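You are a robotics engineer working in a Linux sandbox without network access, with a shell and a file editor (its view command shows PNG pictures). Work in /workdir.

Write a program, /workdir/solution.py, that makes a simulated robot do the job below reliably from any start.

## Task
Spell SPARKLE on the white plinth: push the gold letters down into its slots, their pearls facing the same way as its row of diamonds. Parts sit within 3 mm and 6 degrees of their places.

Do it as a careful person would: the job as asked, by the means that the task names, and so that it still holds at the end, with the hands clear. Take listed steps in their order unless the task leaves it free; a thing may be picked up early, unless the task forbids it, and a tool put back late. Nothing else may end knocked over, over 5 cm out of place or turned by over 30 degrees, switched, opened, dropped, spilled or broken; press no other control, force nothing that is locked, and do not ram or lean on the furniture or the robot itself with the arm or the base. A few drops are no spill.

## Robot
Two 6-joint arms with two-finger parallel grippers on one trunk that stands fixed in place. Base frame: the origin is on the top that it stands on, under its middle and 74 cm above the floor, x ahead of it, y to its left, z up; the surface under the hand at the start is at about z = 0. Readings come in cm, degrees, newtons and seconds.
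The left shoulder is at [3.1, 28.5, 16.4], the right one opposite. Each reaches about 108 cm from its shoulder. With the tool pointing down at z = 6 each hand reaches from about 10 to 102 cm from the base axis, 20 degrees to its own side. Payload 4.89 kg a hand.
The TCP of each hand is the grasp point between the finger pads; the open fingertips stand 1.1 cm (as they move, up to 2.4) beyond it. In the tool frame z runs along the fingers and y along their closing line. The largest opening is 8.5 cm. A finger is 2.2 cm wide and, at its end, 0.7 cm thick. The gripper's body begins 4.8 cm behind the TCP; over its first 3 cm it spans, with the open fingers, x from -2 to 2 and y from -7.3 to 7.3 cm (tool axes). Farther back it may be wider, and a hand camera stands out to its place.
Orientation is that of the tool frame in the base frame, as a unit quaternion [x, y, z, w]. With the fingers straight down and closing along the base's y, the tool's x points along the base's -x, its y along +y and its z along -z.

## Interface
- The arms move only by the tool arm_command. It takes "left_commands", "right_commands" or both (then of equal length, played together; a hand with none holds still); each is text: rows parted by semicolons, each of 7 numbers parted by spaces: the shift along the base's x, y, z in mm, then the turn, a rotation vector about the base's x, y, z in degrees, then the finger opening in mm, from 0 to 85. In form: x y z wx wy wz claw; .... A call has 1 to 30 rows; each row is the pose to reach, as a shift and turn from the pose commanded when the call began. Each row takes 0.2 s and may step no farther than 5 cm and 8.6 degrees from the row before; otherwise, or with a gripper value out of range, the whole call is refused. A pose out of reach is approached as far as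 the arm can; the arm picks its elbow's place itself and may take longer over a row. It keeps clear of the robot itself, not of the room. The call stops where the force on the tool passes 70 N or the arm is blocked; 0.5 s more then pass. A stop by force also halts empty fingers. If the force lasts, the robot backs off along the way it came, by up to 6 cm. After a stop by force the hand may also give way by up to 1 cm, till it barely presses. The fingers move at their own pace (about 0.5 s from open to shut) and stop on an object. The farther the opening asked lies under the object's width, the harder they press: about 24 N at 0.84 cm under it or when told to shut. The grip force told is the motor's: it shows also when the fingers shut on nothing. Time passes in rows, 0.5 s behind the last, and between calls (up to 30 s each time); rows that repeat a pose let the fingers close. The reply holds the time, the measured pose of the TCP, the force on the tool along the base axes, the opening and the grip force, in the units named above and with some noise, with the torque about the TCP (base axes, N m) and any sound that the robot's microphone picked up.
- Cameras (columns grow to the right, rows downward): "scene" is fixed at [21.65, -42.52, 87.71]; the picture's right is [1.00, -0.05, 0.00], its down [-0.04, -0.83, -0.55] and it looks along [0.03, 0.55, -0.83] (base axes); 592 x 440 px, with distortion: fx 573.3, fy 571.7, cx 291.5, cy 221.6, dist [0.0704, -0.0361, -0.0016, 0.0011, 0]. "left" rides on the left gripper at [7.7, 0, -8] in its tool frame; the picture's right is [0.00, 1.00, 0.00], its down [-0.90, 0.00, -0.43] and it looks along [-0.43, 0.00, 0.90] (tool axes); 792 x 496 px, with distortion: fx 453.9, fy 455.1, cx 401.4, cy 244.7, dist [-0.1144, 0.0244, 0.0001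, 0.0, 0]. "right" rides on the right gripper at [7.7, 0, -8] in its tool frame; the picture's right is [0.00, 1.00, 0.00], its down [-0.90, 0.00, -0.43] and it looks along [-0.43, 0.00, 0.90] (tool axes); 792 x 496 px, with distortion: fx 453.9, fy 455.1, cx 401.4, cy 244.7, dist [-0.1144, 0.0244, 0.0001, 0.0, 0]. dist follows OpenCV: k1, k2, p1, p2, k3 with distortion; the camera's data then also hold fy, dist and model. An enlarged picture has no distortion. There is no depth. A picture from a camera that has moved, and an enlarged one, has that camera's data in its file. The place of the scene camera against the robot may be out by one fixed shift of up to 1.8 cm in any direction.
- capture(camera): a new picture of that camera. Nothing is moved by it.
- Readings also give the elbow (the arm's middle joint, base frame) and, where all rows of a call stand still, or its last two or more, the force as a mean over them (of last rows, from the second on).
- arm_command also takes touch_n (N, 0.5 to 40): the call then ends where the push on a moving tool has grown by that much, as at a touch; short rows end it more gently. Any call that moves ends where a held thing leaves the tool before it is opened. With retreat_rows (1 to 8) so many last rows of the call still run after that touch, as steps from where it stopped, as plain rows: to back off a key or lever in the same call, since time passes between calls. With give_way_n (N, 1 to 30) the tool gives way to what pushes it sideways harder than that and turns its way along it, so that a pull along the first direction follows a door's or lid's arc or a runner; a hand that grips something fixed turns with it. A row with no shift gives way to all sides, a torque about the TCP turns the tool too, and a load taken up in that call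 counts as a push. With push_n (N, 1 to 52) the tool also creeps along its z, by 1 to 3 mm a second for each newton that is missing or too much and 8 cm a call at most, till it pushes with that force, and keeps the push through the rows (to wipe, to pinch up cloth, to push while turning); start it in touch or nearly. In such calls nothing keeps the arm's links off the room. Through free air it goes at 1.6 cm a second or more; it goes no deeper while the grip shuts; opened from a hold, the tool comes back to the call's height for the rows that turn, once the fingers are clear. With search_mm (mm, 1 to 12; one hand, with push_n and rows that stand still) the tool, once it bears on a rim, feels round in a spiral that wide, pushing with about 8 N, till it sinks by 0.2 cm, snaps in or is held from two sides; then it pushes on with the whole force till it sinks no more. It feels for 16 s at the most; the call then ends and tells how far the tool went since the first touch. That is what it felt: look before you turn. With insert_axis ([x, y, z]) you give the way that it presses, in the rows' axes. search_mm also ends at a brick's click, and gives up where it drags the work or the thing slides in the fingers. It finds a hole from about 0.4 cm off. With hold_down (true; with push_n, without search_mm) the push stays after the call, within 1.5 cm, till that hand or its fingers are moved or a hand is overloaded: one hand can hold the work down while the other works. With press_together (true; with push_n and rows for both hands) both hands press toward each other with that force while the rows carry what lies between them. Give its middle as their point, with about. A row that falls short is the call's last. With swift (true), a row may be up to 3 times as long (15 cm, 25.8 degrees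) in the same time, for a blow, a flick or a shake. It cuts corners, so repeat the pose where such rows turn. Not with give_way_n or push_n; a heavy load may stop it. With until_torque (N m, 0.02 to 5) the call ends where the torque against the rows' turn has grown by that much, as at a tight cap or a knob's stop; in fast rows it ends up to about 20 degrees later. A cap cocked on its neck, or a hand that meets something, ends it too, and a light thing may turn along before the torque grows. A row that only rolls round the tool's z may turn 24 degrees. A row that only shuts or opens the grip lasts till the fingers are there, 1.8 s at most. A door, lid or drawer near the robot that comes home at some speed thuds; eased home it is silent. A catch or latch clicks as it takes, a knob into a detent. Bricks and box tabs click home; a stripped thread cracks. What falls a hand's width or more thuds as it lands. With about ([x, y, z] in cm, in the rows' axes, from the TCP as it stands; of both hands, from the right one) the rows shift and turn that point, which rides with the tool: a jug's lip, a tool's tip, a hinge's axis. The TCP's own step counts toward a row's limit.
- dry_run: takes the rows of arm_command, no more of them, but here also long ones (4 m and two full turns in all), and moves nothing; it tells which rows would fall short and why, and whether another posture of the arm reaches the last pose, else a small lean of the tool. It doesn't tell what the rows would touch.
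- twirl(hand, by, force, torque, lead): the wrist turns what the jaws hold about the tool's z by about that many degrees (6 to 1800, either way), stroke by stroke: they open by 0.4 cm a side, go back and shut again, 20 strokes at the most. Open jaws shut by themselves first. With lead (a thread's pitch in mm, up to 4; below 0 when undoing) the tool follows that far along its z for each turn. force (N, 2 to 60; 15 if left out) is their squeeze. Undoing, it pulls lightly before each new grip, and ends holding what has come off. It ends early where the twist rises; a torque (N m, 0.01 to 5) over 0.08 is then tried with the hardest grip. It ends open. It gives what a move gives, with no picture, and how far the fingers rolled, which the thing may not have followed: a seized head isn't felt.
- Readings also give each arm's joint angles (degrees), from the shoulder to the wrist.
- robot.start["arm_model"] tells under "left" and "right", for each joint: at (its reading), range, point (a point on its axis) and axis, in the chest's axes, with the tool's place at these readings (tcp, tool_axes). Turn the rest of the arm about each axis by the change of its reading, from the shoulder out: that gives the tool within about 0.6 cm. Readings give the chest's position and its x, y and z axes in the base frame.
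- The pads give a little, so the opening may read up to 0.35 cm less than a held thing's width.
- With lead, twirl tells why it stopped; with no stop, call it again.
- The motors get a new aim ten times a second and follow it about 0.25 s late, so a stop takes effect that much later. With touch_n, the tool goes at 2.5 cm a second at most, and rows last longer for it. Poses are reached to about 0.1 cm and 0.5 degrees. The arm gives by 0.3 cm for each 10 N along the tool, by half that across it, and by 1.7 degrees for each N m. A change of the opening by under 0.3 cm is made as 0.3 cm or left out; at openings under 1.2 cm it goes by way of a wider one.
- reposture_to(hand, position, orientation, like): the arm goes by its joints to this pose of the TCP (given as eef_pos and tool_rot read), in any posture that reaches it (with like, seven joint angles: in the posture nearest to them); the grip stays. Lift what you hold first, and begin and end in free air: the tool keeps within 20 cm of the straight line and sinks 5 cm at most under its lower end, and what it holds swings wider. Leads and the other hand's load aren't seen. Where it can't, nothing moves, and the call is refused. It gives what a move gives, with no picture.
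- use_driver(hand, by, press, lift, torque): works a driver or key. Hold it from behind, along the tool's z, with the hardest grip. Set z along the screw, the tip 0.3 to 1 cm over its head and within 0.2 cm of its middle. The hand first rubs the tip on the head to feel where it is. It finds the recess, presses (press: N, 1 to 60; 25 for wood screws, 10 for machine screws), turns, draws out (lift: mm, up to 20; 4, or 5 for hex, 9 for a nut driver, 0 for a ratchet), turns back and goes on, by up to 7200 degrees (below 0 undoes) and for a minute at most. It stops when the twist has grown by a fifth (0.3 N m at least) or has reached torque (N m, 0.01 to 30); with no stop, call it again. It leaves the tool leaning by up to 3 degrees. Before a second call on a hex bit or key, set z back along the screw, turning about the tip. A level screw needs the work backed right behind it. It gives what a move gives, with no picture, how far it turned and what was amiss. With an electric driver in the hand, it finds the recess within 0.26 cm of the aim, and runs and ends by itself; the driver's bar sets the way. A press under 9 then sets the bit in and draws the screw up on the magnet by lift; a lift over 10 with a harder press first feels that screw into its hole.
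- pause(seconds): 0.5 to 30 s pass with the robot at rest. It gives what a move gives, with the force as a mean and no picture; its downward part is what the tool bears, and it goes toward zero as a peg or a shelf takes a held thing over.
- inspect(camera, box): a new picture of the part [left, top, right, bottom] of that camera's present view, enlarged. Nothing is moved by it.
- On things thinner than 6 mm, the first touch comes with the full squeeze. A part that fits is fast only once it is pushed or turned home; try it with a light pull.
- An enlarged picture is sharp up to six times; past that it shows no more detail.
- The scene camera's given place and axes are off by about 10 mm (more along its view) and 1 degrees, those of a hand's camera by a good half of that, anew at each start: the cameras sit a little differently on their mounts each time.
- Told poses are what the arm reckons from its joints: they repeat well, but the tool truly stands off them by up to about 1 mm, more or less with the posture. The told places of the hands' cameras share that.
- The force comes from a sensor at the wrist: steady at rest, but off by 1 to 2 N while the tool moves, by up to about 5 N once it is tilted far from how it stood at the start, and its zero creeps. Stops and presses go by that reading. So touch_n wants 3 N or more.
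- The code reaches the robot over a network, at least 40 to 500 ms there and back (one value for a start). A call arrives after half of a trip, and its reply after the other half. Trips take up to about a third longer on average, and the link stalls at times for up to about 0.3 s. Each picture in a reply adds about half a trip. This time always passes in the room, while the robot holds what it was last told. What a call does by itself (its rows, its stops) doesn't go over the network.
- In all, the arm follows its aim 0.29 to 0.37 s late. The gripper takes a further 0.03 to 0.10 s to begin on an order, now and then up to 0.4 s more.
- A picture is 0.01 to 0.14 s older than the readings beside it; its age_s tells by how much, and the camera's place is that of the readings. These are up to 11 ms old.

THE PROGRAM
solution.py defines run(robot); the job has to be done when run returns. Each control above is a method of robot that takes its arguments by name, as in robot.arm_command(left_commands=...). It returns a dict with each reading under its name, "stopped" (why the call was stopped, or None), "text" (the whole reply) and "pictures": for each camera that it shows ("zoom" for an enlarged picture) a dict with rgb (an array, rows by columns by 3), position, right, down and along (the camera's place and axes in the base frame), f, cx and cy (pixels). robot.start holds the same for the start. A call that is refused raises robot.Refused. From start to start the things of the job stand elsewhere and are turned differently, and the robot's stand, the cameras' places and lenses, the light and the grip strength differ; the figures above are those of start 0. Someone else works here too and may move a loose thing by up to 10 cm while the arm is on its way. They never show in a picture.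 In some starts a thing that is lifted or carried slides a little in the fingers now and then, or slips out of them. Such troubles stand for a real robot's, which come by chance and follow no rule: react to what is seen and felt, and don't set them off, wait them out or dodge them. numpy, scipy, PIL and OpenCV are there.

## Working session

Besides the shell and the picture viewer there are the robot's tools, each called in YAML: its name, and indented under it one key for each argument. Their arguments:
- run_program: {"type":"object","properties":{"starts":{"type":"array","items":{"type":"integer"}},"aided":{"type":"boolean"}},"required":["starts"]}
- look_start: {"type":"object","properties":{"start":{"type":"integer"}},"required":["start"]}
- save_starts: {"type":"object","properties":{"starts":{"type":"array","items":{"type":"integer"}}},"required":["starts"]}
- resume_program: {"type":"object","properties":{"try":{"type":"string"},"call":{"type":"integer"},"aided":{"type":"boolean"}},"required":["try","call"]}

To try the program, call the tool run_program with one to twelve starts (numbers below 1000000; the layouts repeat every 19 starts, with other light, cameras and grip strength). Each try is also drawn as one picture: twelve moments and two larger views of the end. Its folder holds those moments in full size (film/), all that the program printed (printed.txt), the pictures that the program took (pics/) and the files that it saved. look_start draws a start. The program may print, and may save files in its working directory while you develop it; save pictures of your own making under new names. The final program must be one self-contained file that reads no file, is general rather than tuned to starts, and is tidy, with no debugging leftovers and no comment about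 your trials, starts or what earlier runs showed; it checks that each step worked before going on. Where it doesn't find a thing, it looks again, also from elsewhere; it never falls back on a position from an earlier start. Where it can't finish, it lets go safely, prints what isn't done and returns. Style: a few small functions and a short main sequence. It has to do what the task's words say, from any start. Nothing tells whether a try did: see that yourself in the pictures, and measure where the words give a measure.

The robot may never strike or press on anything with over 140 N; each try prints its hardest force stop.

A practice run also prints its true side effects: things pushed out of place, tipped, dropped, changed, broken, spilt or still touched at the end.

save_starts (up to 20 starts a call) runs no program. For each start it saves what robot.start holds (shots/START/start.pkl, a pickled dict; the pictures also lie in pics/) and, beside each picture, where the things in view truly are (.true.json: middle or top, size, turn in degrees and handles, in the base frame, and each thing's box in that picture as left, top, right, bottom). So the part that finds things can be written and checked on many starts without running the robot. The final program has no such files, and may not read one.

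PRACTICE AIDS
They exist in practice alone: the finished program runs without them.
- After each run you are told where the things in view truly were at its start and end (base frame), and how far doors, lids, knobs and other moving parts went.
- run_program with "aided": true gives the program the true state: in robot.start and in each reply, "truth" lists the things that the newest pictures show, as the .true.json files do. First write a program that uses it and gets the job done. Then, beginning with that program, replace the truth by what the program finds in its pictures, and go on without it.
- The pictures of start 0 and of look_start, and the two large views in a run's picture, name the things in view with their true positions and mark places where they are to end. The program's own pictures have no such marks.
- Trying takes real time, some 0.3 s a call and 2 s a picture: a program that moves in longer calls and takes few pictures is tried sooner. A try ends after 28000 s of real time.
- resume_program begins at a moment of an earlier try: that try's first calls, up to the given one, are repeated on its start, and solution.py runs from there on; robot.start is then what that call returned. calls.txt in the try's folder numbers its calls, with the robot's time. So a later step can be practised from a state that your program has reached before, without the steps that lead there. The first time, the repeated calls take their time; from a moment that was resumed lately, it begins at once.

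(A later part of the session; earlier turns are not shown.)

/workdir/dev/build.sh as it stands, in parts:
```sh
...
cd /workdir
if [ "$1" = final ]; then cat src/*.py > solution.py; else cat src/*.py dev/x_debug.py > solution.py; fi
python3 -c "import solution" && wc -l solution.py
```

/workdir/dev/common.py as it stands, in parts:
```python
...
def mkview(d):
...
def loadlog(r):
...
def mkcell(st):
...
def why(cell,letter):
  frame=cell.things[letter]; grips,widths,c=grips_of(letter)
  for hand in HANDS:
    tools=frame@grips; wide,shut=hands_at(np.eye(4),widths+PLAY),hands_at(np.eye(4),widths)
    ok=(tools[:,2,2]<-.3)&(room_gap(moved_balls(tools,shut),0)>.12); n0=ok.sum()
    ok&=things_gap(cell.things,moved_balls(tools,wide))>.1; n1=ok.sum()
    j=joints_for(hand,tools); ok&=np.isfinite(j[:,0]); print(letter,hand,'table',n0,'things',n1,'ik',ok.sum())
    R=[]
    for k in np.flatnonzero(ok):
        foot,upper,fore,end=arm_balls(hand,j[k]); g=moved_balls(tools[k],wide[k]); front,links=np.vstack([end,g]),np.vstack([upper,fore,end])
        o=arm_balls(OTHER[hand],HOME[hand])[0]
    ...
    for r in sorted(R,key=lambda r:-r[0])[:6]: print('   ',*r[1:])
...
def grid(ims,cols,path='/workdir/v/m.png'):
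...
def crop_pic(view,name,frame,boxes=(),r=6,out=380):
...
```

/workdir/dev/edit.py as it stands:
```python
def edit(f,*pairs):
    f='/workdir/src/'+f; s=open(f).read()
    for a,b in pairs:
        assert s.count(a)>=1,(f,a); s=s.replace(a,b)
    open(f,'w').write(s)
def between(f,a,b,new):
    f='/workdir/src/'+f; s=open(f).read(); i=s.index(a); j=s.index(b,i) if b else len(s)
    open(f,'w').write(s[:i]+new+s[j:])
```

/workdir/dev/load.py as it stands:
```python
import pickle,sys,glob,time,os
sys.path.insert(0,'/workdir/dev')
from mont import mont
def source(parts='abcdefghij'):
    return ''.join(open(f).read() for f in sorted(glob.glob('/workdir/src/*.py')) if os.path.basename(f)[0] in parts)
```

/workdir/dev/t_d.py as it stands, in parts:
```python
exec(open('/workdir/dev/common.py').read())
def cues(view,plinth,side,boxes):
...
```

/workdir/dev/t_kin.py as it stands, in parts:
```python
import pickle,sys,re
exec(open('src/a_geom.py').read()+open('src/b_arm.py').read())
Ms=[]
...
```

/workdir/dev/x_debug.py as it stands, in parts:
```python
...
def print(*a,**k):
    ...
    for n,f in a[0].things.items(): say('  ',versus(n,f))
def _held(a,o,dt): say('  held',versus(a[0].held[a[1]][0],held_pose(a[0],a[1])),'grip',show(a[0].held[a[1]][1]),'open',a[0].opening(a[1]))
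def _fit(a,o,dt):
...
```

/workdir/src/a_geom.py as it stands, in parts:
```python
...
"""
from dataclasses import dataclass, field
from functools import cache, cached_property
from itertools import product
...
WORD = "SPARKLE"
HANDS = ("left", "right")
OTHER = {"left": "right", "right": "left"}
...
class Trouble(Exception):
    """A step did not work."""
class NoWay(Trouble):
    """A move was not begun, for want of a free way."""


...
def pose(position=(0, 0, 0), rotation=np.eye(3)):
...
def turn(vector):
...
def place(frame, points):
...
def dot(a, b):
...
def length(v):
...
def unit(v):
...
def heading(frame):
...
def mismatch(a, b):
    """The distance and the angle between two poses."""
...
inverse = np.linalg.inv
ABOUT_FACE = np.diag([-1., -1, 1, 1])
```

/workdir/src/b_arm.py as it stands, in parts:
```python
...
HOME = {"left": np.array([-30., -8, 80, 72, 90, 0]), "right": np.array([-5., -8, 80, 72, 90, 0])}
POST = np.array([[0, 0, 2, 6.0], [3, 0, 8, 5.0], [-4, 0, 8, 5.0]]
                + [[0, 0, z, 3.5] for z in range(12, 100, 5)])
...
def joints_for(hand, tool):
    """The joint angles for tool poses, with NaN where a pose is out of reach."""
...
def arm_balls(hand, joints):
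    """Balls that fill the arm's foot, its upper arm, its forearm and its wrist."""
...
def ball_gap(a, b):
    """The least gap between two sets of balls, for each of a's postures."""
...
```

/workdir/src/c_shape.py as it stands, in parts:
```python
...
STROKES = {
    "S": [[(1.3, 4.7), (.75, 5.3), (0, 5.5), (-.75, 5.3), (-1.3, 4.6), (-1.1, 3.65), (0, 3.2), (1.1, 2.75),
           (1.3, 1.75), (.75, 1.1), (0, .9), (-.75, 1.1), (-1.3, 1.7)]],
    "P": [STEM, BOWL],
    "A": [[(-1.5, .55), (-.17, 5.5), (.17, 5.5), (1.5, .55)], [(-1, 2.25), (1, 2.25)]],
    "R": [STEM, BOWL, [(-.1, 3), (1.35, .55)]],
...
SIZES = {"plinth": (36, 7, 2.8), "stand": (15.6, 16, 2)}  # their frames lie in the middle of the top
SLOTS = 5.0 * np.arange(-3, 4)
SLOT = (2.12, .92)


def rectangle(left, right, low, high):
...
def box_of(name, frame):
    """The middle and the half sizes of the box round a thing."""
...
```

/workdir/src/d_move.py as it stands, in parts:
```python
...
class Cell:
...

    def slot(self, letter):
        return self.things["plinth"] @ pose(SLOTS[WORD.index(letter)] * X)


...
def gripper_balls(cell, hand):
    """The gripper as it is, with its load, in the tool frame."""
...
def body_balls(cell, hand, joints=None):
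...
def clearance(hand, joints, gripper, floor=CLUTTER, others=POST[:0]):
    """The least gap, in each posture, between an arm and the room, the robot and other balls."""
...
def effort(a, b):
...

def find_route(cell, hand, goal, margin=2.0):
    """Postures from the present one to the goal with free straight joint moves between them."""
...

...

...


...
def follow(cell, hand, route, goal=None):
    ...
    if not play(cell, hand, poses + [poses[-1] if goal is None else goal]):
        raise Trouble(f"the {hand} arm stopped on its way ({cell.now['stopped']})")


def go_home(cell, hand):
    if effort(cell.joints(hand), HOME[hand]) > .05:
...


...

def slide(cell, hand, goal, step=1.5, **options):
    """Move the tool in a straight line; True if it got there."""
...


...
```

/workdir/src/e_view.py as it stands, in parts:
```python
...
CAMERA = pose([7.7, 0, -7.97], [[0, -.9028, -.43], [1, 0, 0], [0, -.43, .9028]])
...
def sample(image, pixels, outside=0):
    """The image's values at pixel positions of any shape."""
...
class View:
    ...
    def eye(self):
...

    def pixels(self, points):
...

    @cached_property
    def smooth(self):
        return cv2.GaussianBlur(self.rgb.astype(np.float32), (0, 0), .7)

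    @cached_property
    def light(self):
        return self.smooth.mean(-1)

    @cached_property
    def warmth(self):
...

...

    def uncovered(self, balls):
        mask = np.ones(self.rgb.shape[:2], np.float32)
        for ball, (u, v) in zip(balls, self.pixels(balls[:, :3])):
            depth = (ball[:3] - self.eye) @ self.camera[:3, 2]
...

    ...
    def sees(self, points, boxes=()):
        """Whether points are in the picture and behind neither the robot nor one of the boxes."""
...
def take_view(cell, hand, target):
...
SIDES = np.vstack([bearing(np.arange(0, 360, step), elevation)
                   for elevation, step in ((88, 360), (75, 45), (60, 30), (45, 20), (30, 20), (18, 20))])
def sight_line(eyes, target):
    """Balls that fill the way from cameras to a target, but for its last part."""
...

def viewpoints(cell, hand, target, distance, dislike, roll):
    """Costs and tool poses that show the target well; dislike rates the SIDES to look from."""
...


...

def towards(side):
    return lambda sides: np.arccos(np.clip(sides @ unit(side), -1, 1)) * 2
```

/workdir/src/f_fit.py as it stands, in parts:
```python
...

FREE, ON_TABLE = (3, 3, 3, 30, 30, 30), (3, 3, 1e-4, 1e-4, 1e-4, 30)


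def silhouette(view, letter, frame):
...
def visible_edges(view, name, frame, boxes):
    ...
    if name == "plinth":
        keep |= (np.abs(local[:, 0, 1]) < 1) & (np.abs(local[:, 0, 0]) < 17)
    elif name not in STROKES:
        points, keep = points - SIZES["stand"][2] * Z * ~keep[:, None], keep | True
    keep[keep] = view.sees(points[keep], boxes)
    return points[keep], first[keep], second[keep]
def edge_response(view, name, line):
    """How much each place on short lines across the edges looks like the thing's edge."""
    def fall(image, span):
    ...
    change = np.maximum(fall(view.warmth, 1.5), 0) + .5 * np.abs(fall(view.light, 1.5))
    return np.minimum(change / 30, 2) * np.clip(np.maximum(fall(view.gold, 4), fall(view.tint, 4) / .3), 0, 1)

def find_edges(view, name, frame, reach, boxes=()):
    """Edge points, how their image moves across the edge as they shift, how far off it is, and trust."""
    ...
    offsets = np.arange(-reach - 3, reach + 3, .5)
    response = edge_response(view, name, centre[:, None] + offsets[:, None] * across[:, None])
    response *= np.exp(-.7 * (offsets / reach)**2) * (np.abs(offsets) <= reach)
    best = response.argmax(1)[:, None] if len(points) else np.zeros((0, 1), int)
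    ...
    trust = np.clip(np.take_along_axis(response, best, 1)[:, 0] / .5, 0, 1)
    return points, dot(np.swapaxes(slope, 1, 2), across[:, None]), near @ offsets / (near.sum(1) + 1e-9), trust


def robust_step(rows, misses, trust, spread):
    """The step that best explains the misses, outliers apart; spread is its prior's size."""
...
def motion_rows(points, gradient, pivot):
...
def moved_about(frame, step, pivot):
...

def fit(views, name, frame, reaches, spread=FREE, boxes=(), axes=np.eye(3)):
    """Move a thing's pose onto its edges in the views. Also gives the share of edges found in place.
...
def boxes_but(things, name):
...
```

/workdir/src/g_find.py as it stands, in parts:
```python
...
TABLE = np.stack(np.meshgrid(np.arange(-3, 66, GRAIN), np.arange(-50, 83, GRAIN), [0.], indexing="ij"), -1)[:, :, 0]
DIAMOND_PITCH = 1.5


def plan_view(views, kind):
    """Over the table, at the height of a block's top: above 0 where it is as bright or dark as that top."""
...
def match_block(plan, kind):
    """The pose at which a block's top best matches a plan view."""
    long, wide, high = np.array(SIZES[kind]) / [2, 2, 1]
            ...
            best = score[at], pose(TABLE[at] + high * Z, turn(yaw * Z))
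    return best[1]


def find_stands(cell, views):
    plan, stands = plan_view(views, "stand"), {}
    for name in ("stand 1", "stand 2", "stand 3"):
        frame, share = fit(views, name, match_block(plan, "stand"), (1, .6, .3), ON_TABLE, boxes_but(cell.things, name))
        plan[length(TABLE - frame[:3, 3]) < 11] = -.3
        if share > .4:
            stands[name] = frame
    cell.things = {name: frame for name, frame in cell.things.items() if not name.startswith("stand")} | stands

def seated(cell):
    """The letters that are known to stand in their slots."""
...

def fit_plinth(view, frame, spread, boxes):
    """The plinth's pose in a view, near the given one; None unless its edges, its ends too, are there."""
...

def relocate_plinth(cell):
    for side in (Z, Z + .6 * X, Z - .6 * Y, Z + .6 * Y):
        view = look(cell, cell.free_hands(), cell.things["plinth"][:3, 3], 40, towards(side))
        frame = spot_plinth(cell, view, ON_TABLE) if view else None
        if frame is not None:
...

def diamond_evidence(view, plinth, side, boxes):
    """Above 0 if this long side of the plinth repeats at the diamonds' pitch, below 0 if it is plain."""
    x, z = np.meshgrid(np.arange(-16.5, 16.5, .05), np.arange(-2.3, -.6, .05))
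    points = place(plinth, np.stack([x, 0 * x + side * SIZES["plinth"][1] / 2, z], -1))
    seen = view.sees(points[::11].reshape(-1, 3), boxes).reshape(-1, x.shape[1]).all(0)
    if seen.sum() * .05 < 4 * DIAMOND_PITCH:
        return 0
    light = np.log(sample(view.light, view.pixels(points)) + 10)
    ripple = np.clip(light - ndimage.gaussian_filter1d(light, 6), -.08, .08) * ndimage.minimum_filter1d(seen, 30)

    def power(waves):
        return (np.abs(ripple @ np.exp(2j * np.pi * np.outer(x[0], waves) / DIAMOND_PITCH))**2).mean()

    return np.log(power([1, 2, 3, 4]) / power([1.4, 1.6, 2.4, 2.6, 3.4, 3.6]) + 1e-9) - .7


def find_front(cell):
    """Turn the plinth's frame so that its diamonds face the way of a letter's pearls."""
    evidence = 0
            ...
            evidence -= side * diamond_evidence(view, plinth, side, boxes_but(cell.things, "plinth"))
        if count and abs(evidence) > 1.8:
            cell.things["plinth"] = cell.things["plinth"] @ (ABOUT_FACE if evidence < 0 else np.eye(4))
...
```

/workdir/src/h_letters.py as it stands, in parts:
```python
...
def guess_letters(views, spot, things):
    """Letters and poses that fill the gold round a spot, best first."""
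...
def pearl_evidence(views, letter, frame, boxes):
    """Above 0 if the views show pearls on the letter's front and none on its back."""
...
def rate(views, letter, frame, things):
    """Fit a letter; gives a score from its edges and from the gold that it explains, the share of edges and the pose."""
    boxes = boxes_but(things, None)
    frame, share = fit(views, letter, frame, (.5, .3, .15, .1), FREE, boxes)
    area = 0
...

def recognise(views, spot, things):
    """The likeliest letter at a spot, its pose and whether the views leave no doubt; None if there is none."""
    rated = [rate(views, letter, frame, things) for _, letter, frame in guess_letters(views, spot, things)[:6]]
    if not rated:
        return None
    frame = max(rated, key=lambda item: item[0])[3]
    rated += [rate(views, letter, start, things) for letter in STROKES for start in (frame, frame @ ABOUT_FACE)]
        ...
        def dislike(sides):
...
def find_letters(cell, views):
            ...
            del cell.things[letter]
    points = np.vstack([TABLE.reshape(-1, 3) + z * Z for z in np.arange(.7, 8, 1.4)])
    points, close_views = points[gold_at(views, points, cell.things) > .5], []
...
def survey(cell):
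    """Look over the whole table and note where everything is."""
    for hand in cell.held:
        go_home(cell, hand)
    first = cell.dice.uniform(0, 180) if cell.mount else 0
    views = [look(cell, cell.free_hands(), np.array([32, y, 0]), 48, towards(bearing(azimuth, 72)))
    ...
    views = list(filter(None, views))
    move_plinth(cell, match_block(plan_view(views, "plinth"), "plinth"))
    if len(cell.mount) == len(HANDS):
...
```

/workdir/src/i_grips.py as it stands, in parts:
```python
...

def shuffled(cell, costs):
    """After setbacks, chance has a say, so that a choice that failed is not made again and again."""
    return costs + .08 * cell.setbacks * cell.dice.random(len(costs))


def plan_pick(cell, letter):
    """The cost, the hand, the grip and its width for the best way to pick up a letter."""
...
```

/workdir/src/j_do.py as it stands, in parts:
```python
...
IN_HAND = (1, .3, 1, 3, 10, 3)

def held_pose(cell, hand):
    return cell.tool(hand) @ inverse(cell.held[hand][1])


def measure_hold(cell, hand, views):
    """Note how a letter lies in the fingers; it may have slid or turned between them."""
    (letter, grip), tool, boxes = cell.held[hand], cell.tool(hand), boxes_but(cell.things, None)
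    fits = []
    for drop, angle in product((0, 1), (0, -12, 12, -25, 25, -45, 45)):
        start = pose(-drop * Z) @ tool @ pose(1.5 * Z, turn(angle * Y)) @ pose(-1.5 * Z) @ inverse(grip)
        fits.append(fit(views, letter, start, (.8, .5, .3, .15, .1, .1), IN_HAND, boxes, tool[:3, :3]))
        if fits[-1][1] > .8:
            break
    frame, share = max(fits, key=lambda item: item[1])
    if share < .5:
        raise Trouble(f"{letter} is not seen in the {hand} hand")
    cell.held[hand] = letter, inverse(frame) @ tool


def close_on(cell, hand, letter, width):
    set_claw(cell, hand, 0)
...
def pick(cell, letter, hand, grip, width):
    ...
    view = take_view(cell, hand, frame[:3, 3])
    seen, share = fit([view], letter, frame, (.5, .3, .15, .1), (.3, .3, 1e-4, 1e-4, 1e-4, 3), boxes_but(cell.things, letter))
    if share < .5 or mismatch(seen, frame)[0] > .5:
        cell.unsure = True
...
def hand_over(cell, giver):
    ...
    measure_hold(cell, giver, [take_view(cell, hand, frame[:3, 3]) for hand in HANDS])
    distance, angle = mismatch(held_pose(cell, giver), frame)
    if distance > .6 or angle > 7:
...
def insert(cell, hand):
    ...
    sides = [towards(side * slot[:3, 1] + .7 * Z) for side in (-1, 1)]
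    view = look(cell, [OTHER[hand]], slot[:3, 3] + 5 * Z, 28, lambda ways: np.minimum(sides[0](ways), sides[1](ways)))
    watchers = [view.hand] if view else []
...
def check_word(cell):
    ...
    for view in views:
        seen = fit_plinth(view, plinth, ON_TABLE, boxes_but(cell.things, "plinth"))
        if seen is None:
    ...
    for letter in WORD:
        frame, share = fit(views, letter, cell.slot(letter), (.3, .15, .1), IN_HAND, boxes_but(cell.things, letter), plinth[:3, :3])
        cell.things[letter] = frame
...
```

```bash
cd /workdir/dev; cp -r ../src ../old/src2; python3 - <<'EOF'
from edit import *
edit('a_geom.py',("from dataclasses import dataclass, field\n","from collections import namedtuple\nfrom contextlib import suppress\nfrom dataclasses import dataclass, field\n"),
('"""A move was not begun, for want of a free way."""','"""A move was not made, for want of a free way."""'))
edit('b_arm.py',("POST = np.array(","PARKING = np.array([(pan, lift, bend, lift + bend, 90, 0) for pan in range(-75, 61, 15)\n                    for lift, bend in ((-8, 80), (-25, 95), (-5, 50), (-25, 60))], float)\nPOST = np.array("))
edit('c_shape.py',("SLOT = (2.12, .92)\n","SLOT = (2.12, .92)\nSEATS = {letter: pose(x * X) for letter, x in zip(WORD, SLOTS)}\n"))
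edit('d_move.py',('self.things["plinth"] @ pose(SLOTS[WORD.index(letter)] * X)','self.things["plinth"] @ SEATS[letter]'),
("[:120]:","[:80]:"),
("""        raise Trouble(f"the {hand} arm stopped on its way ({cell.now['stopped']})")""",
"""        raise (Trouble if cell.now["stopped"] else NoWay)(f"the {hand} arm stopped on its way")"""))
between('d_move.py','def go_home','def slide','''def make_way(cell, hand, needed, wanted):
    """Park an arm clear of the needed balls and, as far as it can be, of the wanted ones."""
    body = body_balls(cell, hand, PARKING)[:, 4:]
    costs = np.maximum(6 - ball_gap(body, needed), 0) + .15 * np.clip(6 - ball_gap(body, wanted), 0, 12)
    for joints in PARKING[np.argsort(shuffled(cell, costs + effort(cell.joints(hand), PARKING)))[:5]]:
        route = find_route(cell, hand, joints)
        if route is not None:
            return follow(cell, hand, route)


def travel(cell, hand, goal, then=(), sight=POST[:0], shoo=True):
    """Go to a tool pose through free air. The other arm leaves if it is in the way there, then or of the sight."""
    joints = joints_for(hand, np.array([goal, *then]))
    if np.isnan(joints).any():
        raise NoWay(f"the {hand} arm does not reach there")
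    needed = np.vstack([*body_balls(cell, hand, joints), sight])
    crowded = shoo and ball_gap(needed, body_balls(cell, OTHER[hand])[4:]) < 3
    route = None if crowded else find_route(cell, hand, joints[0])
    if route is None and shoo:
        make_way(cell, OTHER[hand], needed, np.vstack(body_balls(cell, hand, np.linspace(cell.joints(hand), joints[0], 6))))
        route = find_route(cell, hand, joints[0])
    follow(cell, hand, route, goal)


''')
edit('d_move.py',("def find_route(",'''def shuffled(cell, costs):
    """After setbacks, chance has a say, so that a choice that failed is not made again and again."""
    return costs + .08 * cell.setbacks * cell.dice.random(len(costs))


def find_route('''))
between('i_grips.py','def shuffled','def plan_pick','')
between('e_view.py','def viewpoints','def towards','''def viewpoints(cell, hand, target, distance, dislike, roll, others):
    """Costs and tool poses that show the target well, clear of other balls; dislike rates the SIDES to look from."""
    costs = dislike(SIDES)
    sides, costs = SIDES[costs < 3], costs[costs < 3]
    right = unit(np.cross(Z, sides))
    level = np.stack([right, np.cross(-sides, right), -sides], -1)
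    ranges = distance * np.array([1, 1.25, 1.6])
    cameras = pose(target + ranges[:, None, None, None] * sides[:, None], level[:, None] @ turn(np.arange(0, 360, 30)[:, None] * Z))
    costs = costs[:, None] + np.array([0, .35, .9])[:, None, None] - cameras[..., :3, 0] @ roll
    eyes, tools = cameras.reshape(-1, 4, 4)[:, :3, 3], cameras.reshape(-1, 4, 4) @ inverse(CAMERA)
    joints = joints_for(hand, tools)
    costs = shuffled(cell, costs.ravel()) + .3 * effort(cell.joints(hand), joints)
    found = []
    for some in np.array_split(np.argsort(costs)[:min(1200, np.isfinite(costs).sum())], 20):
        if len(some) and len(found) < 4:
            sight, (foot, upper) = sight_line(eyes[some], target), arm_balls(hand, joints[some])[:2]
            good = clearance(hand, joints[some], gripper_balls(cell, hand), others=others) > 2
            good &= ball_gap(sight, np.concatenate([foot[:, 1:], upper], 1)) > 0
            good &= ball_gap(sight, np.vstack([POST, others[others[:, 3] > 2]])) > 0
            found += [(costs[k], hand, tools[k]) for k in some[good]]
    return found[:4]


def look(cell, hands, target, distance, dislike, roll=0 * X, shoo=True):
    """Point the best placed of the hands' cameras at the target and take a picture; None if none gets there."""
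    cell.claw.update(dict.fromkeys(hands, 8.5))
    options = []
    for hand in hands:
        body = body_balls(cell, OTHER[hand])
        others = body[:4] if shoo else np.vstack([body, body - [0, 0, 8, 0]])
        options += viewpoints(cell, hand, target, distance, dislike, roll, others)
    for _, hand, tool in sorted(options, key=lambda option: option[0]):
        with suppress(NoWay):
            travel(cell, hand, tool, sight=sight_line((tool @ CAMERA)[:3, 3], target), shoo=shoo)
            return take_view(cell, hand, target)
    return None


''')
edit('e_view.py',('''    def uncovered(self, balls):
        mask = np.ones(self.rgb.shape[:2], np.float32)
        for ball, (u, v) in zip(balls, self.pixels(balls[:, :3])):''','''    @cached_property
    def glare(self):
        return self.gold * np.clip((self.light - 220) / 25, 0, 1)

    @cached_property
    def free(self):
        """1 where the robot is not in the picture."""
        mask = np.ones(self.rgb.shape[:2], np.float32)
        for ball, (u, v) in zip(self.robot, self.pixels(self.robot[:, :3])):'''),
('''    @cached_property
    def free(self):
        """1 where the robot is not in the picture."""
        return self.uncovered(self.robot)

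''',''))
# fitting
edit('f_fit.py',("(3, 3, 1e-4, 1e-4, 1e-4, 30)\n","(3, 3, 1e-4, 1e-4, 1e-4, 30)\nFit = namedtuple(\"Fit\", \"frame share matched\")  # a pose, and the share and number of edge points found there\n"),
('''        keep |= (np.abs(local[:, 0, 1]) < 1) & (np.abs(local[:, 0, 0]) < 17)
    elif name not in STROKES:
        points, keep = points - SIZES["stand"][2] * Z * ~keep[:, None], keep | True
''','''        keep[:] = True
    elif name not in STROKES:
        points, keep[:] = points - SIZES["stand"][2] * Z * ~keep[:, None], True
'''),
("np.clip(np.maximum(fall(view.gold, 4), fall(view.tint, 4) / .3), 0, 1)","np.clip(np.max([fall(view.gold, 4), fall(view.tint, 4) / .3, fall(view.glare, 3)], 0), 0, 1)"),
('''    response = edge_response(view, name, centre[:, None] + offsets[:, None] * across[:, None])
    response *= np.exp(''','''    line = centre[:, None] + offsets[:, None] * across[:, None]
    response = edge_response(view, name, line) * np.exp('''),
('''    return points, dot(np.swapaxes(slope, 1, 2), across[:, None]), near @ offsets / (near.sum(1) + 1e-9), trust
''','''    lit = (trust > .3) | (sample(view.light, line).max(1) > 70)
    found = points, dot(np.swapaxes(slope, 1, 2), across[:, None]), near @ offsets / (near.sum(1) + 1e-9), trust
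    return [part[lit] for part in found]
'''))
between('f_fit.py','def fit(',None,'''def boxes_but(things, *names):
    return [box_of(other, frame) for other, frame in things.items() if other not in names]


def fit(views, name, frame, reaches, spread=FREE, boxes=(), axes=np.eye(3), riders=()):
    """Move a thing's pose onto its edges, and those of the letters that ride in it, in the views.

    Each reach is how far edges are looked for in one round. The spread tells how freely the
    thing may shift along and turn about the axes. The boxes are what may hide it."""
    axes = np.kron(np.eye(2), axes)
    for reach in reaches:
        parts, pivot = {name: frame} | {letter: frame @ SEATS[letter] for letter in riders}, box_of(name, frame)[0][:3, 3]
        found = [find_edges(view, part, at, reach, [*boxes, *boxes_but(parts, part)]) for view in views for part, at in parts.items()]
        points, gradient, misses, trust = map(np.concatenate, zip(*found))
        rows = np.c_[motion_rows(points, gradient, pivot) @ axes, np.ones(len(points))]
        step = robust_step(rows, misses, trust, np.r_[spread, .5])
        frame = moved_about(frame, axes @ step[:6], pivot)
    matched = trust @ (np.abs(misses - rows @ step) < .7 + .05 * length(gradient))
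    return Fit(frame, matched / (len(trust) + 8), matched)


''')
edit('g_find.py',('''"""The pose at which a block's top best matches a plan view."""''','''"""How well a block's top matches a plan view at best, and at which pose."""'''),
("    return best[1]\n","    return best\n"),
('''        frame, share = fit(views, name, match_block(plan, "stand"), (1, .6, .3), ON_TABLE, boxes_but(cell.things, name))
''','''        score, frame = match_block(plan, "stand")
        frame, share, _ = fit(views, name, frame, (1, .6, .3), ON_TABLE, boxes_but(cell.things, *STANDS))
'''),("if share > .4:","if score + share > .8:"),('for name in ("stand 1", "stand 2", "stand 3"):','for name in STANDS:'),
('if not name.startswith("stand")}','if name not in STANDS}'),
("DIAMOND_PITCH = 1.5\n",'STANDS = ("stand 1", "stand 2", "stand 3")\nDIAMOND_PITCH = 1.5\n'))
between('g_find.py','def fit_plinth','def relocate_plinth','''def fit_plinth(cell, view, start, spread=ON_TABLE):
    """The plinth's pose in a view, near the given one; None unless its edges, its ends too, are there."""
    riders = seated(cell)
    boxes = boxes_but(cell.things, "plinth", *riders) + [box_of(cell.held[hand][0], cell.load(hand)) for hand in cell.held]
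    frame, share, _ = fit([view], "plinth", start, (1, .6, .3, .15, .1), spread, boxes, riders=riders)
    points, _, misses, trust = find_edges(view, "plinth", frame, .3, boxes + [box_of(name, frame @ SEATS[name]) for name in riders])
    ends = (trust * (np.abs(misses) < 2))[np.abs(place(inverse(frame), points)[:, 0]) > 17.9]
    return frame if share > .55 and ends.sum() > .35 * (len(ends) - 3) else None


def spot_plinth(cell, view, spread=ON_TABLE):
    """The plinth's pose, wherever it is in a view, or None."""
    known, matched = cell.things["plinth"], match_block(plan_view([view], "plinth"), "plinth")[1]
    if matched[:3, 0] @ known[:3, 0] < 0:
        matched = matched @ ABOUT_FACE
    starts = [known] + [matched @ pose(shift * X) for shift in (0, -5, 5, -10, 10)]
    return next((frame for start in starts if (frame := fit_plinth(cell, view, start, spread)) is not None), None)


''')
edit('g_find.py',("spot_plinth(cell, view, ON_TABLE)","spot_plinth(cell, view)"))
between('g_find.py','def diamond_evidence','def find_front','''def diamond_evidence(view, plinth, side, boxes):
    """Above 0 if this long side of the plinth is silvery and repeats at the diamonds' pitch, below 0 if it is plain."""
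    x, z = np.meshgrid(np.arange(-16.5, 16.5, .05), np.arange(-2.35, -.6, .05))
    points = place(plinth, np.stack([x, 0 * x + side * SIZES["plinth"][1] / 2, z], -1))
    seen = view.sees(points[::11].reshape(-1, 3), boxes).reshape(-1, x.shape[1]).all(0)
    if seen.sum() * .05 < 4 * DIAMOND_PITCH:
        return 0
    light, warmth = sample(view.light, view.pixels(points)) + 10, sample(view.warmth, view.pixels(points))
    ripple = np.clip(np.log(light / ndimage.gaussian_filter1d(light, 6)), -.08, .08) * ndimage.minimum_filter1d(seen, 30)

    def power(waves):
        return (np.abs(ripple @ np.exp(2j * np.pi * np.outer(x[0], waves) / DIAMOND_PITCH))**2).mean(1) + 1e-9

    rhythm = np.median(np.log(power([1, 2, 3, 4]) / power([1.3, 1.5, 1.7, 2.3, 2.5, 2.7, 3.3, 3.5, 3.7]))) - 1.7
    return rhythm + np.clip(1 - 25 * np.median((warmth / light)[:, seen]), -1.5, 1.5)


''')
edit('g_find.py',("abs(evidence) > 1.8","abs(evidence) > 2.5"))
edit('d_move.py',("    def slot(self, letter):",'''    def load(self, hand):
        """The pose of the letter in a hand."""
        return self.tool(hand) @ inverse(self.held[hand][1])

    def slot(self, letter):'''))
edit('h_letters.py',('''    boxes = boxes_but(things, None)
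    frame, share = fit(''','''    boxes = boxes_but(things)
    frame, share, _ = fit('''),
('''def recognise(''','''def laid_flat(frame):
    """The nearest pose in which a letter lies on its face or its back on the table."""
    back = np.copysign(1, frame[2, 1]) * Z
    up = unit(np.cross(frame[:3, 0], back) + frame[:3, 2] * (X + Y))
    return pose([*place(frame, [2.4 * Z])[0, :2], .68], np.array([np.cross(back, up), back, up]).T) @ pose(-2.4 * Z)


def recognise('''),
('''    rated = [rate(views, letter, frame, things) for _, letter, frame in guess_letters(views, spot, things)[:6]]
    if not rated:
        return None
''','''    guesses = [guess[1:] for guess in guess_letters(views, spot, things)[:6]]
    guesses += [(letter, laid_flat(frame)) for letter, frame in guesses if abs(frame[2, 1]) > .6]
    rated = [rate(views, letter, frame, things) for letter, frame in guesses]
    if not rated:
        return None
'''),
('''    points = np.vstack([TABLE.reshape(-1, 3) + z * Z for z in np.arange(.7, 8, 1.4)])''','''    points = np.vstack([TABLE[16:-10, 12:-12].reshape(-1, 3) + z * Z for z in np.arange(.7, 8, 1.4)])'''),
('''    for hand in cell.held:
        go_home(cell, hand)
''',''),('match_block(plan_view(views, "plinth"), "plinth"))','match_block(plan_view(views, "plinth"), "plinth")[1])'))
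edit('j_do.py',('''def held_pose(cell, hand):
    return cell.tool(hand) @ inverse(cell.held[hand][1])


''',''),("held_pose(cell, giver)","cell.load(giver)"),("held_pose(cell, hand)","cell.load(hand)"))
between('j_do.py','def measure_hold','def close_on','''def measure_hold(cell, hand, views):
    """Note how a letter lies in the fingers; it may have slid or turned between them."""
    (letter, grip), tool, best = cell.held[hand], cell.tool(hand), Fit(None, 0, -1)
    for drop, angle in product((0, 1), (0, -12, 12, -25, 25, -45, 45)):
        start = pose(-drop * Z) @ tool @ pose(1.5 * Z, turn(angle * Y)) @ pose(-1.5 * Z) @ inverse(grip)
        found = fit(views, letter, start, (.8, .5, .3, .15, .1, .1), IN_HAND, boxes_but(cell.things), tool[:3, :3])
        if found.matched * found.share > 1.3 * best.matched * best.share - 1e-9 and found.matched > best.matched:
            best = found
        if best.share > .75:
            break
    if best.share < .45:
        raise Trouble(f"{letter} is not seen in the {hand} hand")
    cell.held[hand] = letter, inverse(best.frame) @ tool


''')
edit('j_do.py',("    seen, share = fit([view], letter","    seen, share, _ = fit([view], letter"),("if share < .5 or mismatch(seen","if share < .4 or mismatch(seen"),
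('''    letter, frame = cell.held[hand][0], cell.load(hand)
    views = [take_view(cell, camera, frame[:3, 3]) for camera in (*watchers, hand)]
    boxes = boxes_but(cell.things, "plinth") + [box_of(letter, frame)]
    plinth = fit_plinth(views[0], cell.things["plinth"], ON_TABLE, boxes)
''','''    letter, frame = cell.held[hand][0], cell.load(hand)
    views = [take_view(cell, camera, frame[:3, 3]) for camera in (*watchers, hand)]
    boxes = boxes_but(cell.things, "plinth") + [box_of(letter, frame)]
    plinth = fit_plinth(cell, views[0], cell.things["plinth"])
'''),
("lambda ways: np.minimum(sides[0](ways), sides[1](ways)))","lambda ways: np.minimum(sides[0](ways), sides[1](ways)), shoo=False)"),
('''fit_plinth(view, plinth, ON_TABLE, boxes_but(cell.things, "plinth"))''','''fit_plinth(cell, view, plinth)'''),
("        frame, share = fit(views, letter, cell.slot","        frame, share, _ = fit(views, letter, cell.slot"),
('''    for hand in HANDS:
        go_home(cell, hand)
''','''    for hand in 2 * HANDS:
        with suppress(NoWay):
            follow(cell, hand, find_route(cell, hand, HOME[hand]))
'''))
import re
for f in ('x_debug.py',):
    s=open(f).read().replace("held_pose(a[0],a[1])","a[0].load(a[1])"); open(f,'w').write(s)
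s=open('common.py').read(); open('common.py','w').write(s+"def held_pose(c,h): return c.load(h)\n")
EOF
cat > t_rec2.py <<'EOF'
exec(open('/workdir/dev/common.py').read())
def truth_at(L,call):
    for e in L:
        if e[0]=='view' and e[1]>=call: return e[5]
def check(letter,frame,tr):
    c=box_of(letter,frame)[0][:3,3]; t=tr.get(letter)
    if not t: return 9,9,9
    tilt=np.degrees(np.arccos(np.clip(frame[2,2],-1,1))); dy=(heading(frame)-t['yaw']+180)%360-180
    return length(c-t['centre']),tilt-t['tilt'],dy
if __name__=='__main__':
  for r in sys.argv[1:]:
    L=loadlog(r); close=[]; ns=0
    for i,e in enumerate(L):
        if e[0]=='state' and e[2]=='survey': close=[]; ns+=1
        if e[0]=='view' and 'examine' in e[2]: close.append(mkview(e[3]))
        if e[0]=='state' and e[2]=='examine':
            spot=e[4][0]; c=mkcell(e[3]); more=[]
            if spot[0]<3: continue
            for x in L[i+1:]:
                if x[0]=='state': break
                more.append(mkview(x[3])); tr=x[5]
            if not more: tr=[x for x in L[:i] if x[0]=='view'][-1][5]
            around = spot + 3.5 * np.vstack([np.eye(3), -X, -Y])
            for k in range(len(more)+1):
                near=[v for v in close+more[:k] if length(v.eye-spot)<43 and v.sees(around).sum()>3][-4:]
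                if len(near)>2:
                    t0=time.time(); f=recognise(near,spot,c.things)
                    if f is None: print(r,e[1],spot.round(1),None); break
                    d=check(f[0],f[1],tr); sh=fit(near,f[0],f[1],(.1,),FREE,boxes_but(c.things)).share
                    print(r,e[1],spot.round(1),len(near),f[0],f[2],'share %.2f err %.2f %.0f %.0f'%(sh,*d),'%.1fs'%(time.time()-t0),'<<<<' if f[2] and (d[0]>.25 or abs(d[1])>3) else '',flush=True)
                    if f[2]: break
EOF
(python3 t_rec2.py 010_start{3,7,0} > /tmp/a.txt 2>&1 &) ; python3 t_rec2.py 010_start{1,2,12} 009_start4 > /tmp/b.txt 2>&1; sleep 45; cat /tmp/a.txt /tmp/b.txt | grep -vE "True share 0.(8[5-9]|9.) err 0.[01]. -?[012] -?[0123] .*s $"; cat /tmp/a.txt /tmp/b.txt | wc -l
```

```text
010_start3 70 [ 33.3 -28.8   4.3] 4 L True share 0.89 err 19.29 90 112 4.6s <<<<
010_start3 73 [ 33.2 -28.9   4.4] 4 R False share 0.97 err 0.04 0 -0 4.0s 
010_start3 73 [ 33.2 -28.9   4.4] 4 R False share 0.96 err 0.14 1 -1 4.4s 
010_start3 73 [ 33.2 -28.9   4.4] 4 R False share 0.97 err 0.10 0 -1 3.4s 
010_start3 73 [ 33.2 -28.9   4.4] 4 A False share 0.65 err 60.28 10 -137 3.8s 
010_start3 73 [ 33.2 -28.9   4.4] 4 A False share 0.59 err 60.44 14 -10 3.9s 
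010_start3 73 [ 33.2 -28.9   4.4] 4 R False share 0.95 err 0.11 0 0 5.3s 
010_start3 73 [ 33.2 -28.9   4.4] 4 R False share 0.94 err 0.07 -0 0 5.0s 
010_start3 73 [ 33.2 -28.9   4.4] 4 R False share 0.94 err 0.06 -0 0 3.9s 
010_start3 87 [ 22.6 -14.4   3.3] 4 S False share 0.90 err 20.72 -6 -170 3.3s 
010_start3 87 [ 22.6 -14.4   3.3] 4 L True share 0.87 err 0.20 1 0 4.2s 
010_start3 156 [ 33.4 -28.4   4.5] 3 L False share 0.56 err 18.69 75 142 3.3s 
010_start3 156 [ 33.4 -28.4   4.5] 4 R False share 0.94 err 0.07 0 -0 4.2s 
010_start3 156 [ 33.4 -28.4   4.5] 4 R False share 0.93 err 0.07 0 -0 5.1s 
010_start3 156 [ 33.4 -28.4   4.5] 4 R False share 0.95 err 0.06 0 -0 3.8s 
010_start3 156 [ 33.4 -28.4   4.5] 4 R False share 0.92 err 0.08 1 -0 4.1s 
010_start3 170 [23.3 -9.6  4.8] 3 P False share 0.84 err 0.25 -0 -10 3.5s 
010_start3 170 [23.3 -9.6  4.8] 4 P True share 0.85 err 0.19 0 -8 4.9s 
010_start3 522 [53.7 38.5  3.5] 3 R False share 0.97 err 0.15 0 -0 4.0s 
010_start3 522 [53.7 38.5  3.5] 4 R False share 0.97 err 0.11 0 0 4.1s 
010_start3 865 [42.6 -1.1  2.4] 3 R False share 0.97 err 0.07 -0 -1 3.0s 
010_start3 990 [59.1 44.2  2.2] 3 R True share 0.97 err 0.11 -0 15 4.0s 
010_start7 63 [ 36.6 -15.1   4.9] 3 S True share 0.93 err 0.20 0 0 3.9s 
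010_start7 70 [ 20.1 -13.2   4.4] 4 A False share 0.64 err 63.73 13 16 3.7s 
010_start7 70 [ 20.1 -13.2   4.4] 4 R False share 0.89 err 0.13 1 -1 3.4s 
010_start7 70 [ 20.1 -13.2   4.4] 4 R False share 0.63 err 0.56 25 -50 3.3s 
010_start7 70 [ 20.1 -13.2   4.4] 4 R False share 0.93 err 0.09 0 -0 3.5s 
010_start7 70 [ 20.1 -13.2   4.4] 4 A False share 0.70 err 63.17 -3 42 3.8s 
010_start7 70 [ 20.1 -13.2   4.4] 4 K False share 0.48 err 65.05 20 117 4.2s 
010_start7 70 [ 20.1 -13.2   4.4] 4 R False share 0.87 err 0.09 0 -0 4.3s 
010_start7 70 [ 20.1 -13.2   4.4] 4 L False share 0.83 err 9.02 90 16 3.5s 
010_start1 69 [ 38.  -22.1   2. ] 4 P True share 0.91 err 0.18 0 -13 3.5s 
010_start1 69 [22.7 42.2  3.4] 3 T True share 0.86 err 0.23 3 -0 2.8s 
010_start1 74 [22.7 49.3  3.8] 3 A True share 0.87 err 0.28 4 -1 3.1s <<<<
010_start2 69 [16.4 49.   1.7] 3 K True share 0.94 err 0.31 0 -1 4.7s <<<<
010_start2 76 [42.8 38.1  1.5] 3 A True share 0.93 err 0.21 1 -1 3.7s 
010_start2 82 [36.4 44.   4.9] 3 E True share 0.89 err 0.30 1 -1 3.1s <<<<
010_start2 82 [27.3 42.4  4.8] 4 T True share 0.90 err 0.34 2 -1 4.1s <<<<
010_start12 231 [ 35.7 -26.8   4.4] 3 K False share 0.66 err 78.41 136 141 4.5s 
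010_start12 231 [ 35.7 -26.8   4.4] 4 P True share 0.85 err 19.70 -2 -80 4.2s <<<<
009_start4 76 [ 27.8 -16.6   4.6] 3 P False share 0.97 err 0.15 0 -0 4.7s 
009_start4 80 [40.  39.8  1.9] 3 E True share 0.82 err 0.07 -0 19 3.9s 
009_start4 82 [38.7  2.6  2.5] 3 S True share 0.95 err 0.09 0 6 4.4s 
92
```

```bash
cd /workdir/dev; cat > t_p.py <<'EOF'
exec(open('/workdir/dev/common.py').read())
_rate=rate; RR=[]
def rate(*a):
    o=_rate(*a); RR.append(o); return o
ims=[]
for r,call in (('010_start3',522),('010_start3',865),('009_start4',76)):
    L=loadlog(r); close=[]
    for i,e in enumerate(L):
        if e[0]=='state' and e[2]=='survey': close=[]
        if e[0]=='view' and 'examine' in e[2]: close.append(mkview(e[3]))
        if e[0]=='state' and e[2]=='examine' and e[1]==call and (call!=76 or e[4][0][1]<0):
            spot=e[4][0]; c=mkcell(e[3]); more=[]
            for x in L[i+1:]:
                if x[0]=='state': break
                more.append(mkview(x[3]))
            around = spot + 3.5 * np.vstack([np.eye(3), -X, -Y])
            near=[v for v in close+more if length(v.eye-spot)<43 and v.sees(around).sum()>3][:3]
            RR.clear(); f=recognise(near,spot,c.things); RR.sort(key=lambda x:-x[0]); seen=set()
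            for sc,sh,l,fr in RR:
                k=(l,mismatch(fr,f[1])[1]>30)
                if k not in seen and len(seen)<4: seen.add(k); print(k,'%.2f %.2f pearl %.1f'%(sc,sh,pearl_evidence(near,l,fr,[])),end=' | ')
            print(); ims+=[crop_pic(v,f[0],f[1],boxes_but(c.things),out=300) for v in near]
grid(ims,6)
EOF
python3 t_p.py; grep -E "mount" ../runs/010_start*/printed.txt | cut -c1-170
```

```text
('R', np.False_) 1.45 0.97 pearl 0.8 | ('P', np.False_) 1.43 0.95 pearl 0.8 | ('E', np.False_) 1.31 0.87 pearl 0.7 | ('K', np.False_) 1.25 0.82 pearl 0.7 | 
('R', np.False_) 1.48 0.97 pearl 1.5 | ('P', np.False_) 1.43 0.94 pearl 1.5 | ('K', np.False_) 1.38 0.88 pearl 1.5 | ('E', np.False_) 1.36 0.88 pearl 1.5 | 
('P', np.False_) 1.46 0.97 pearl 1.0 | ('R', np.False_) 1.43 0.95 pearl 1.0 | ('E', np.False_) 1.22 0.79 pearl 1.0 | ('K', np.False_) 1.17 0.75 pearl 1.0 | 
('R', np.False_) 1.47 0.85 pearl 2.8 | ('P', np.False_) 1.39 0.82 pearl 2.7 | ('E', np.False_) 1.28 0.77 pearl 2.9 | ('K', np.False_) 1.26 0.74 pearl 2.8 | 
../runs/010_start0/printed.txt:  28   63.6      mount (P([-0.31, 0.02, -0.86] r[-0.8, -0.4, 0.6]) P([23.06, 14.74, 2.8] r[-0.0, 0.0, 11.7]) 0.57)
../runs/010_start0/printed.txt:  37   90.7      mount (P([0.08, 0.29, -0.23] r[0.2, -0.4, 0.4]) P([23.17, 14.72, 2.8] r[-0.0, -0.0, 11.7]) 0.27)
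../runs/010_start1/printed.txt:  30   60.2      mount (P([0.29, -0.07, -0.21] r[-0.1, 0.7, 0.3]) P([27.83, 14.51, 2.8] r[0.0, -0.0, 31.4]) 0.62)
../runs/010_start1/printed.txt:  40   86.6      mount (P([0.02, -0.09, -1.0] r[-0.4, 0.4, 0.0]) P([27.81, 14.61, 2.8] r[0.0, -0.0, 31.4]) 0.42)
../runs/010_start12/printed.txt:  31   69.1      mount (P([0.51, 0.42, 0.34] r[-0.3, 0.6, 0.0]) P([27.42, 16.34, 2.8] r[0.0, -0.0, 145.0]) 0.41)
../runs/010_start12/printed.txt:  40   93.9      mount (P([0.45, -0.22, -0.13] r[-0.2, -0.3, 0.1]) P([27.33, 16.25, 2.8] r[-0.0, 0.0, 145.1]) 0.28)
../runs/010_start2/printed.txt:  31   66.1      mount (P([-0.05, -0.03, -0.23] r[0.8, -0.1, -0.2]) P([33.76, 22.07, 2.8] r[0.0, -0.0, 156.6]) 0.82)
../runs/010_start2/printed.txt:  40   91.6      mount (P([0.77, 0.44, 0.23] r[0.2, -0.0, -0.1]) P([33.75, 21.93, 2.8] r[0.0, 0.0, 156.7]) 0.43)
../runs/010_start3/printed.txt:  28   54.4      mount (P([-0.19, 0.03, -1.11] r[-0.2, 0.2, -0.3]) P([27.08, 11.75, 2.8] r[-0.0, -0.0, 40.0]) 0.29)
../runs/010_start3/printed.txt:  38   80.4      mount (P([-0.67, 0.58, 0.01] r[0.2, -0.1, -0.0]) P([26.96, 11.77, 2.8] r[0.0, -0.0, 40.0]) 0.31)
../runs/010_start7/printed.txt:  29   61.6      mount (P([0.03, -0.41, 1.28] r[-0.3, -0.2, -0.4]) P([28.42, 18.02, 2.8] r[0.0, -0.0, 69.8]) 0.36)
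../runs/010_start7/printed.txt:  38   84.2      mount (P([-0.72, 0.38, 0.61] r[0.8, 0.4, 0.1]) P([28.42, 18.11, 2.8] r[0.0, -0.0, 69.7]) 0.38)
```

View /workdir/v/m.png

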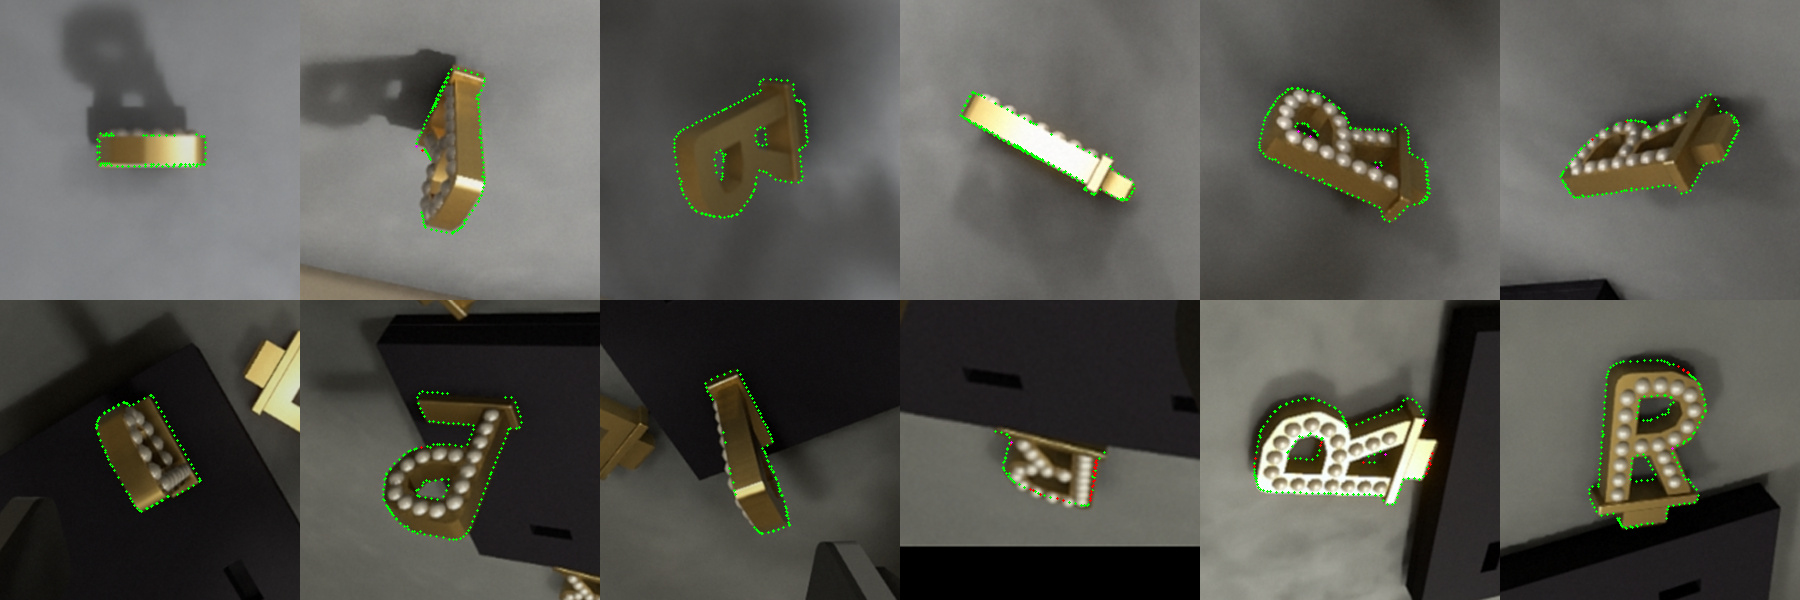

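```bash
cd /workdir; ls; ls src dev; wc -l src/*; cat dev/build.sh dev/sum.sh
```

```text
dev
old
pics
runs
shots
solution.py
src
start0
v
dev:
basic.py
build.sh
common.py
edit.py
ev0.py
load.py
meas0.py
mont.py
shape0.py
side0.py
sum.sh
t_all.py
t_cal.py
t_col.py
t_d.py
t_gold.py
t_kin.py
t_mos.py
t_p.py
t_plan.py
t_rec.py
t_rec2.py
t_rng.py
t_shape.py
t_side.py
t_st.py
t_w.py
t_why.py
util.py
walls.py
x_collect.py
x_debug.py
x_probe.py

src:
a_geom.py
b_arm.py
c_shape.py
d_move.py
e_view.py
f_fit.py
g_find.py
h_letters.py
i_grips.py
j_do.py
   84 src/a_geom.py
  110 src/b_arm.py
  128 src/c_shape.py
  209 src/d_move.py
  175 src/e_view.py
  103 src/f_fit.py
  173 src/g_find.py
  182 src/h_letters.py
  155 src/i_grips.py
  213 src/j_do.py
 1532 total
#!/bin/bash
cd /workdir
if [ "$1" = final ]; then cat src/*.py > solution.py; else cat src/*.py dev/x_debug.py > solution.py; fi
python3 -c "import solution" && wc -l solution.py
#!/bin/bash
cd /workdir
for d in runs/$1*; do echo == $d; grep -E "Setback|Not done|complete|END|Traceback|Error|SHORT|REFUSED|put_down|Could" $d/trace.txt | cut -c1-170 | uniq -c; done
```

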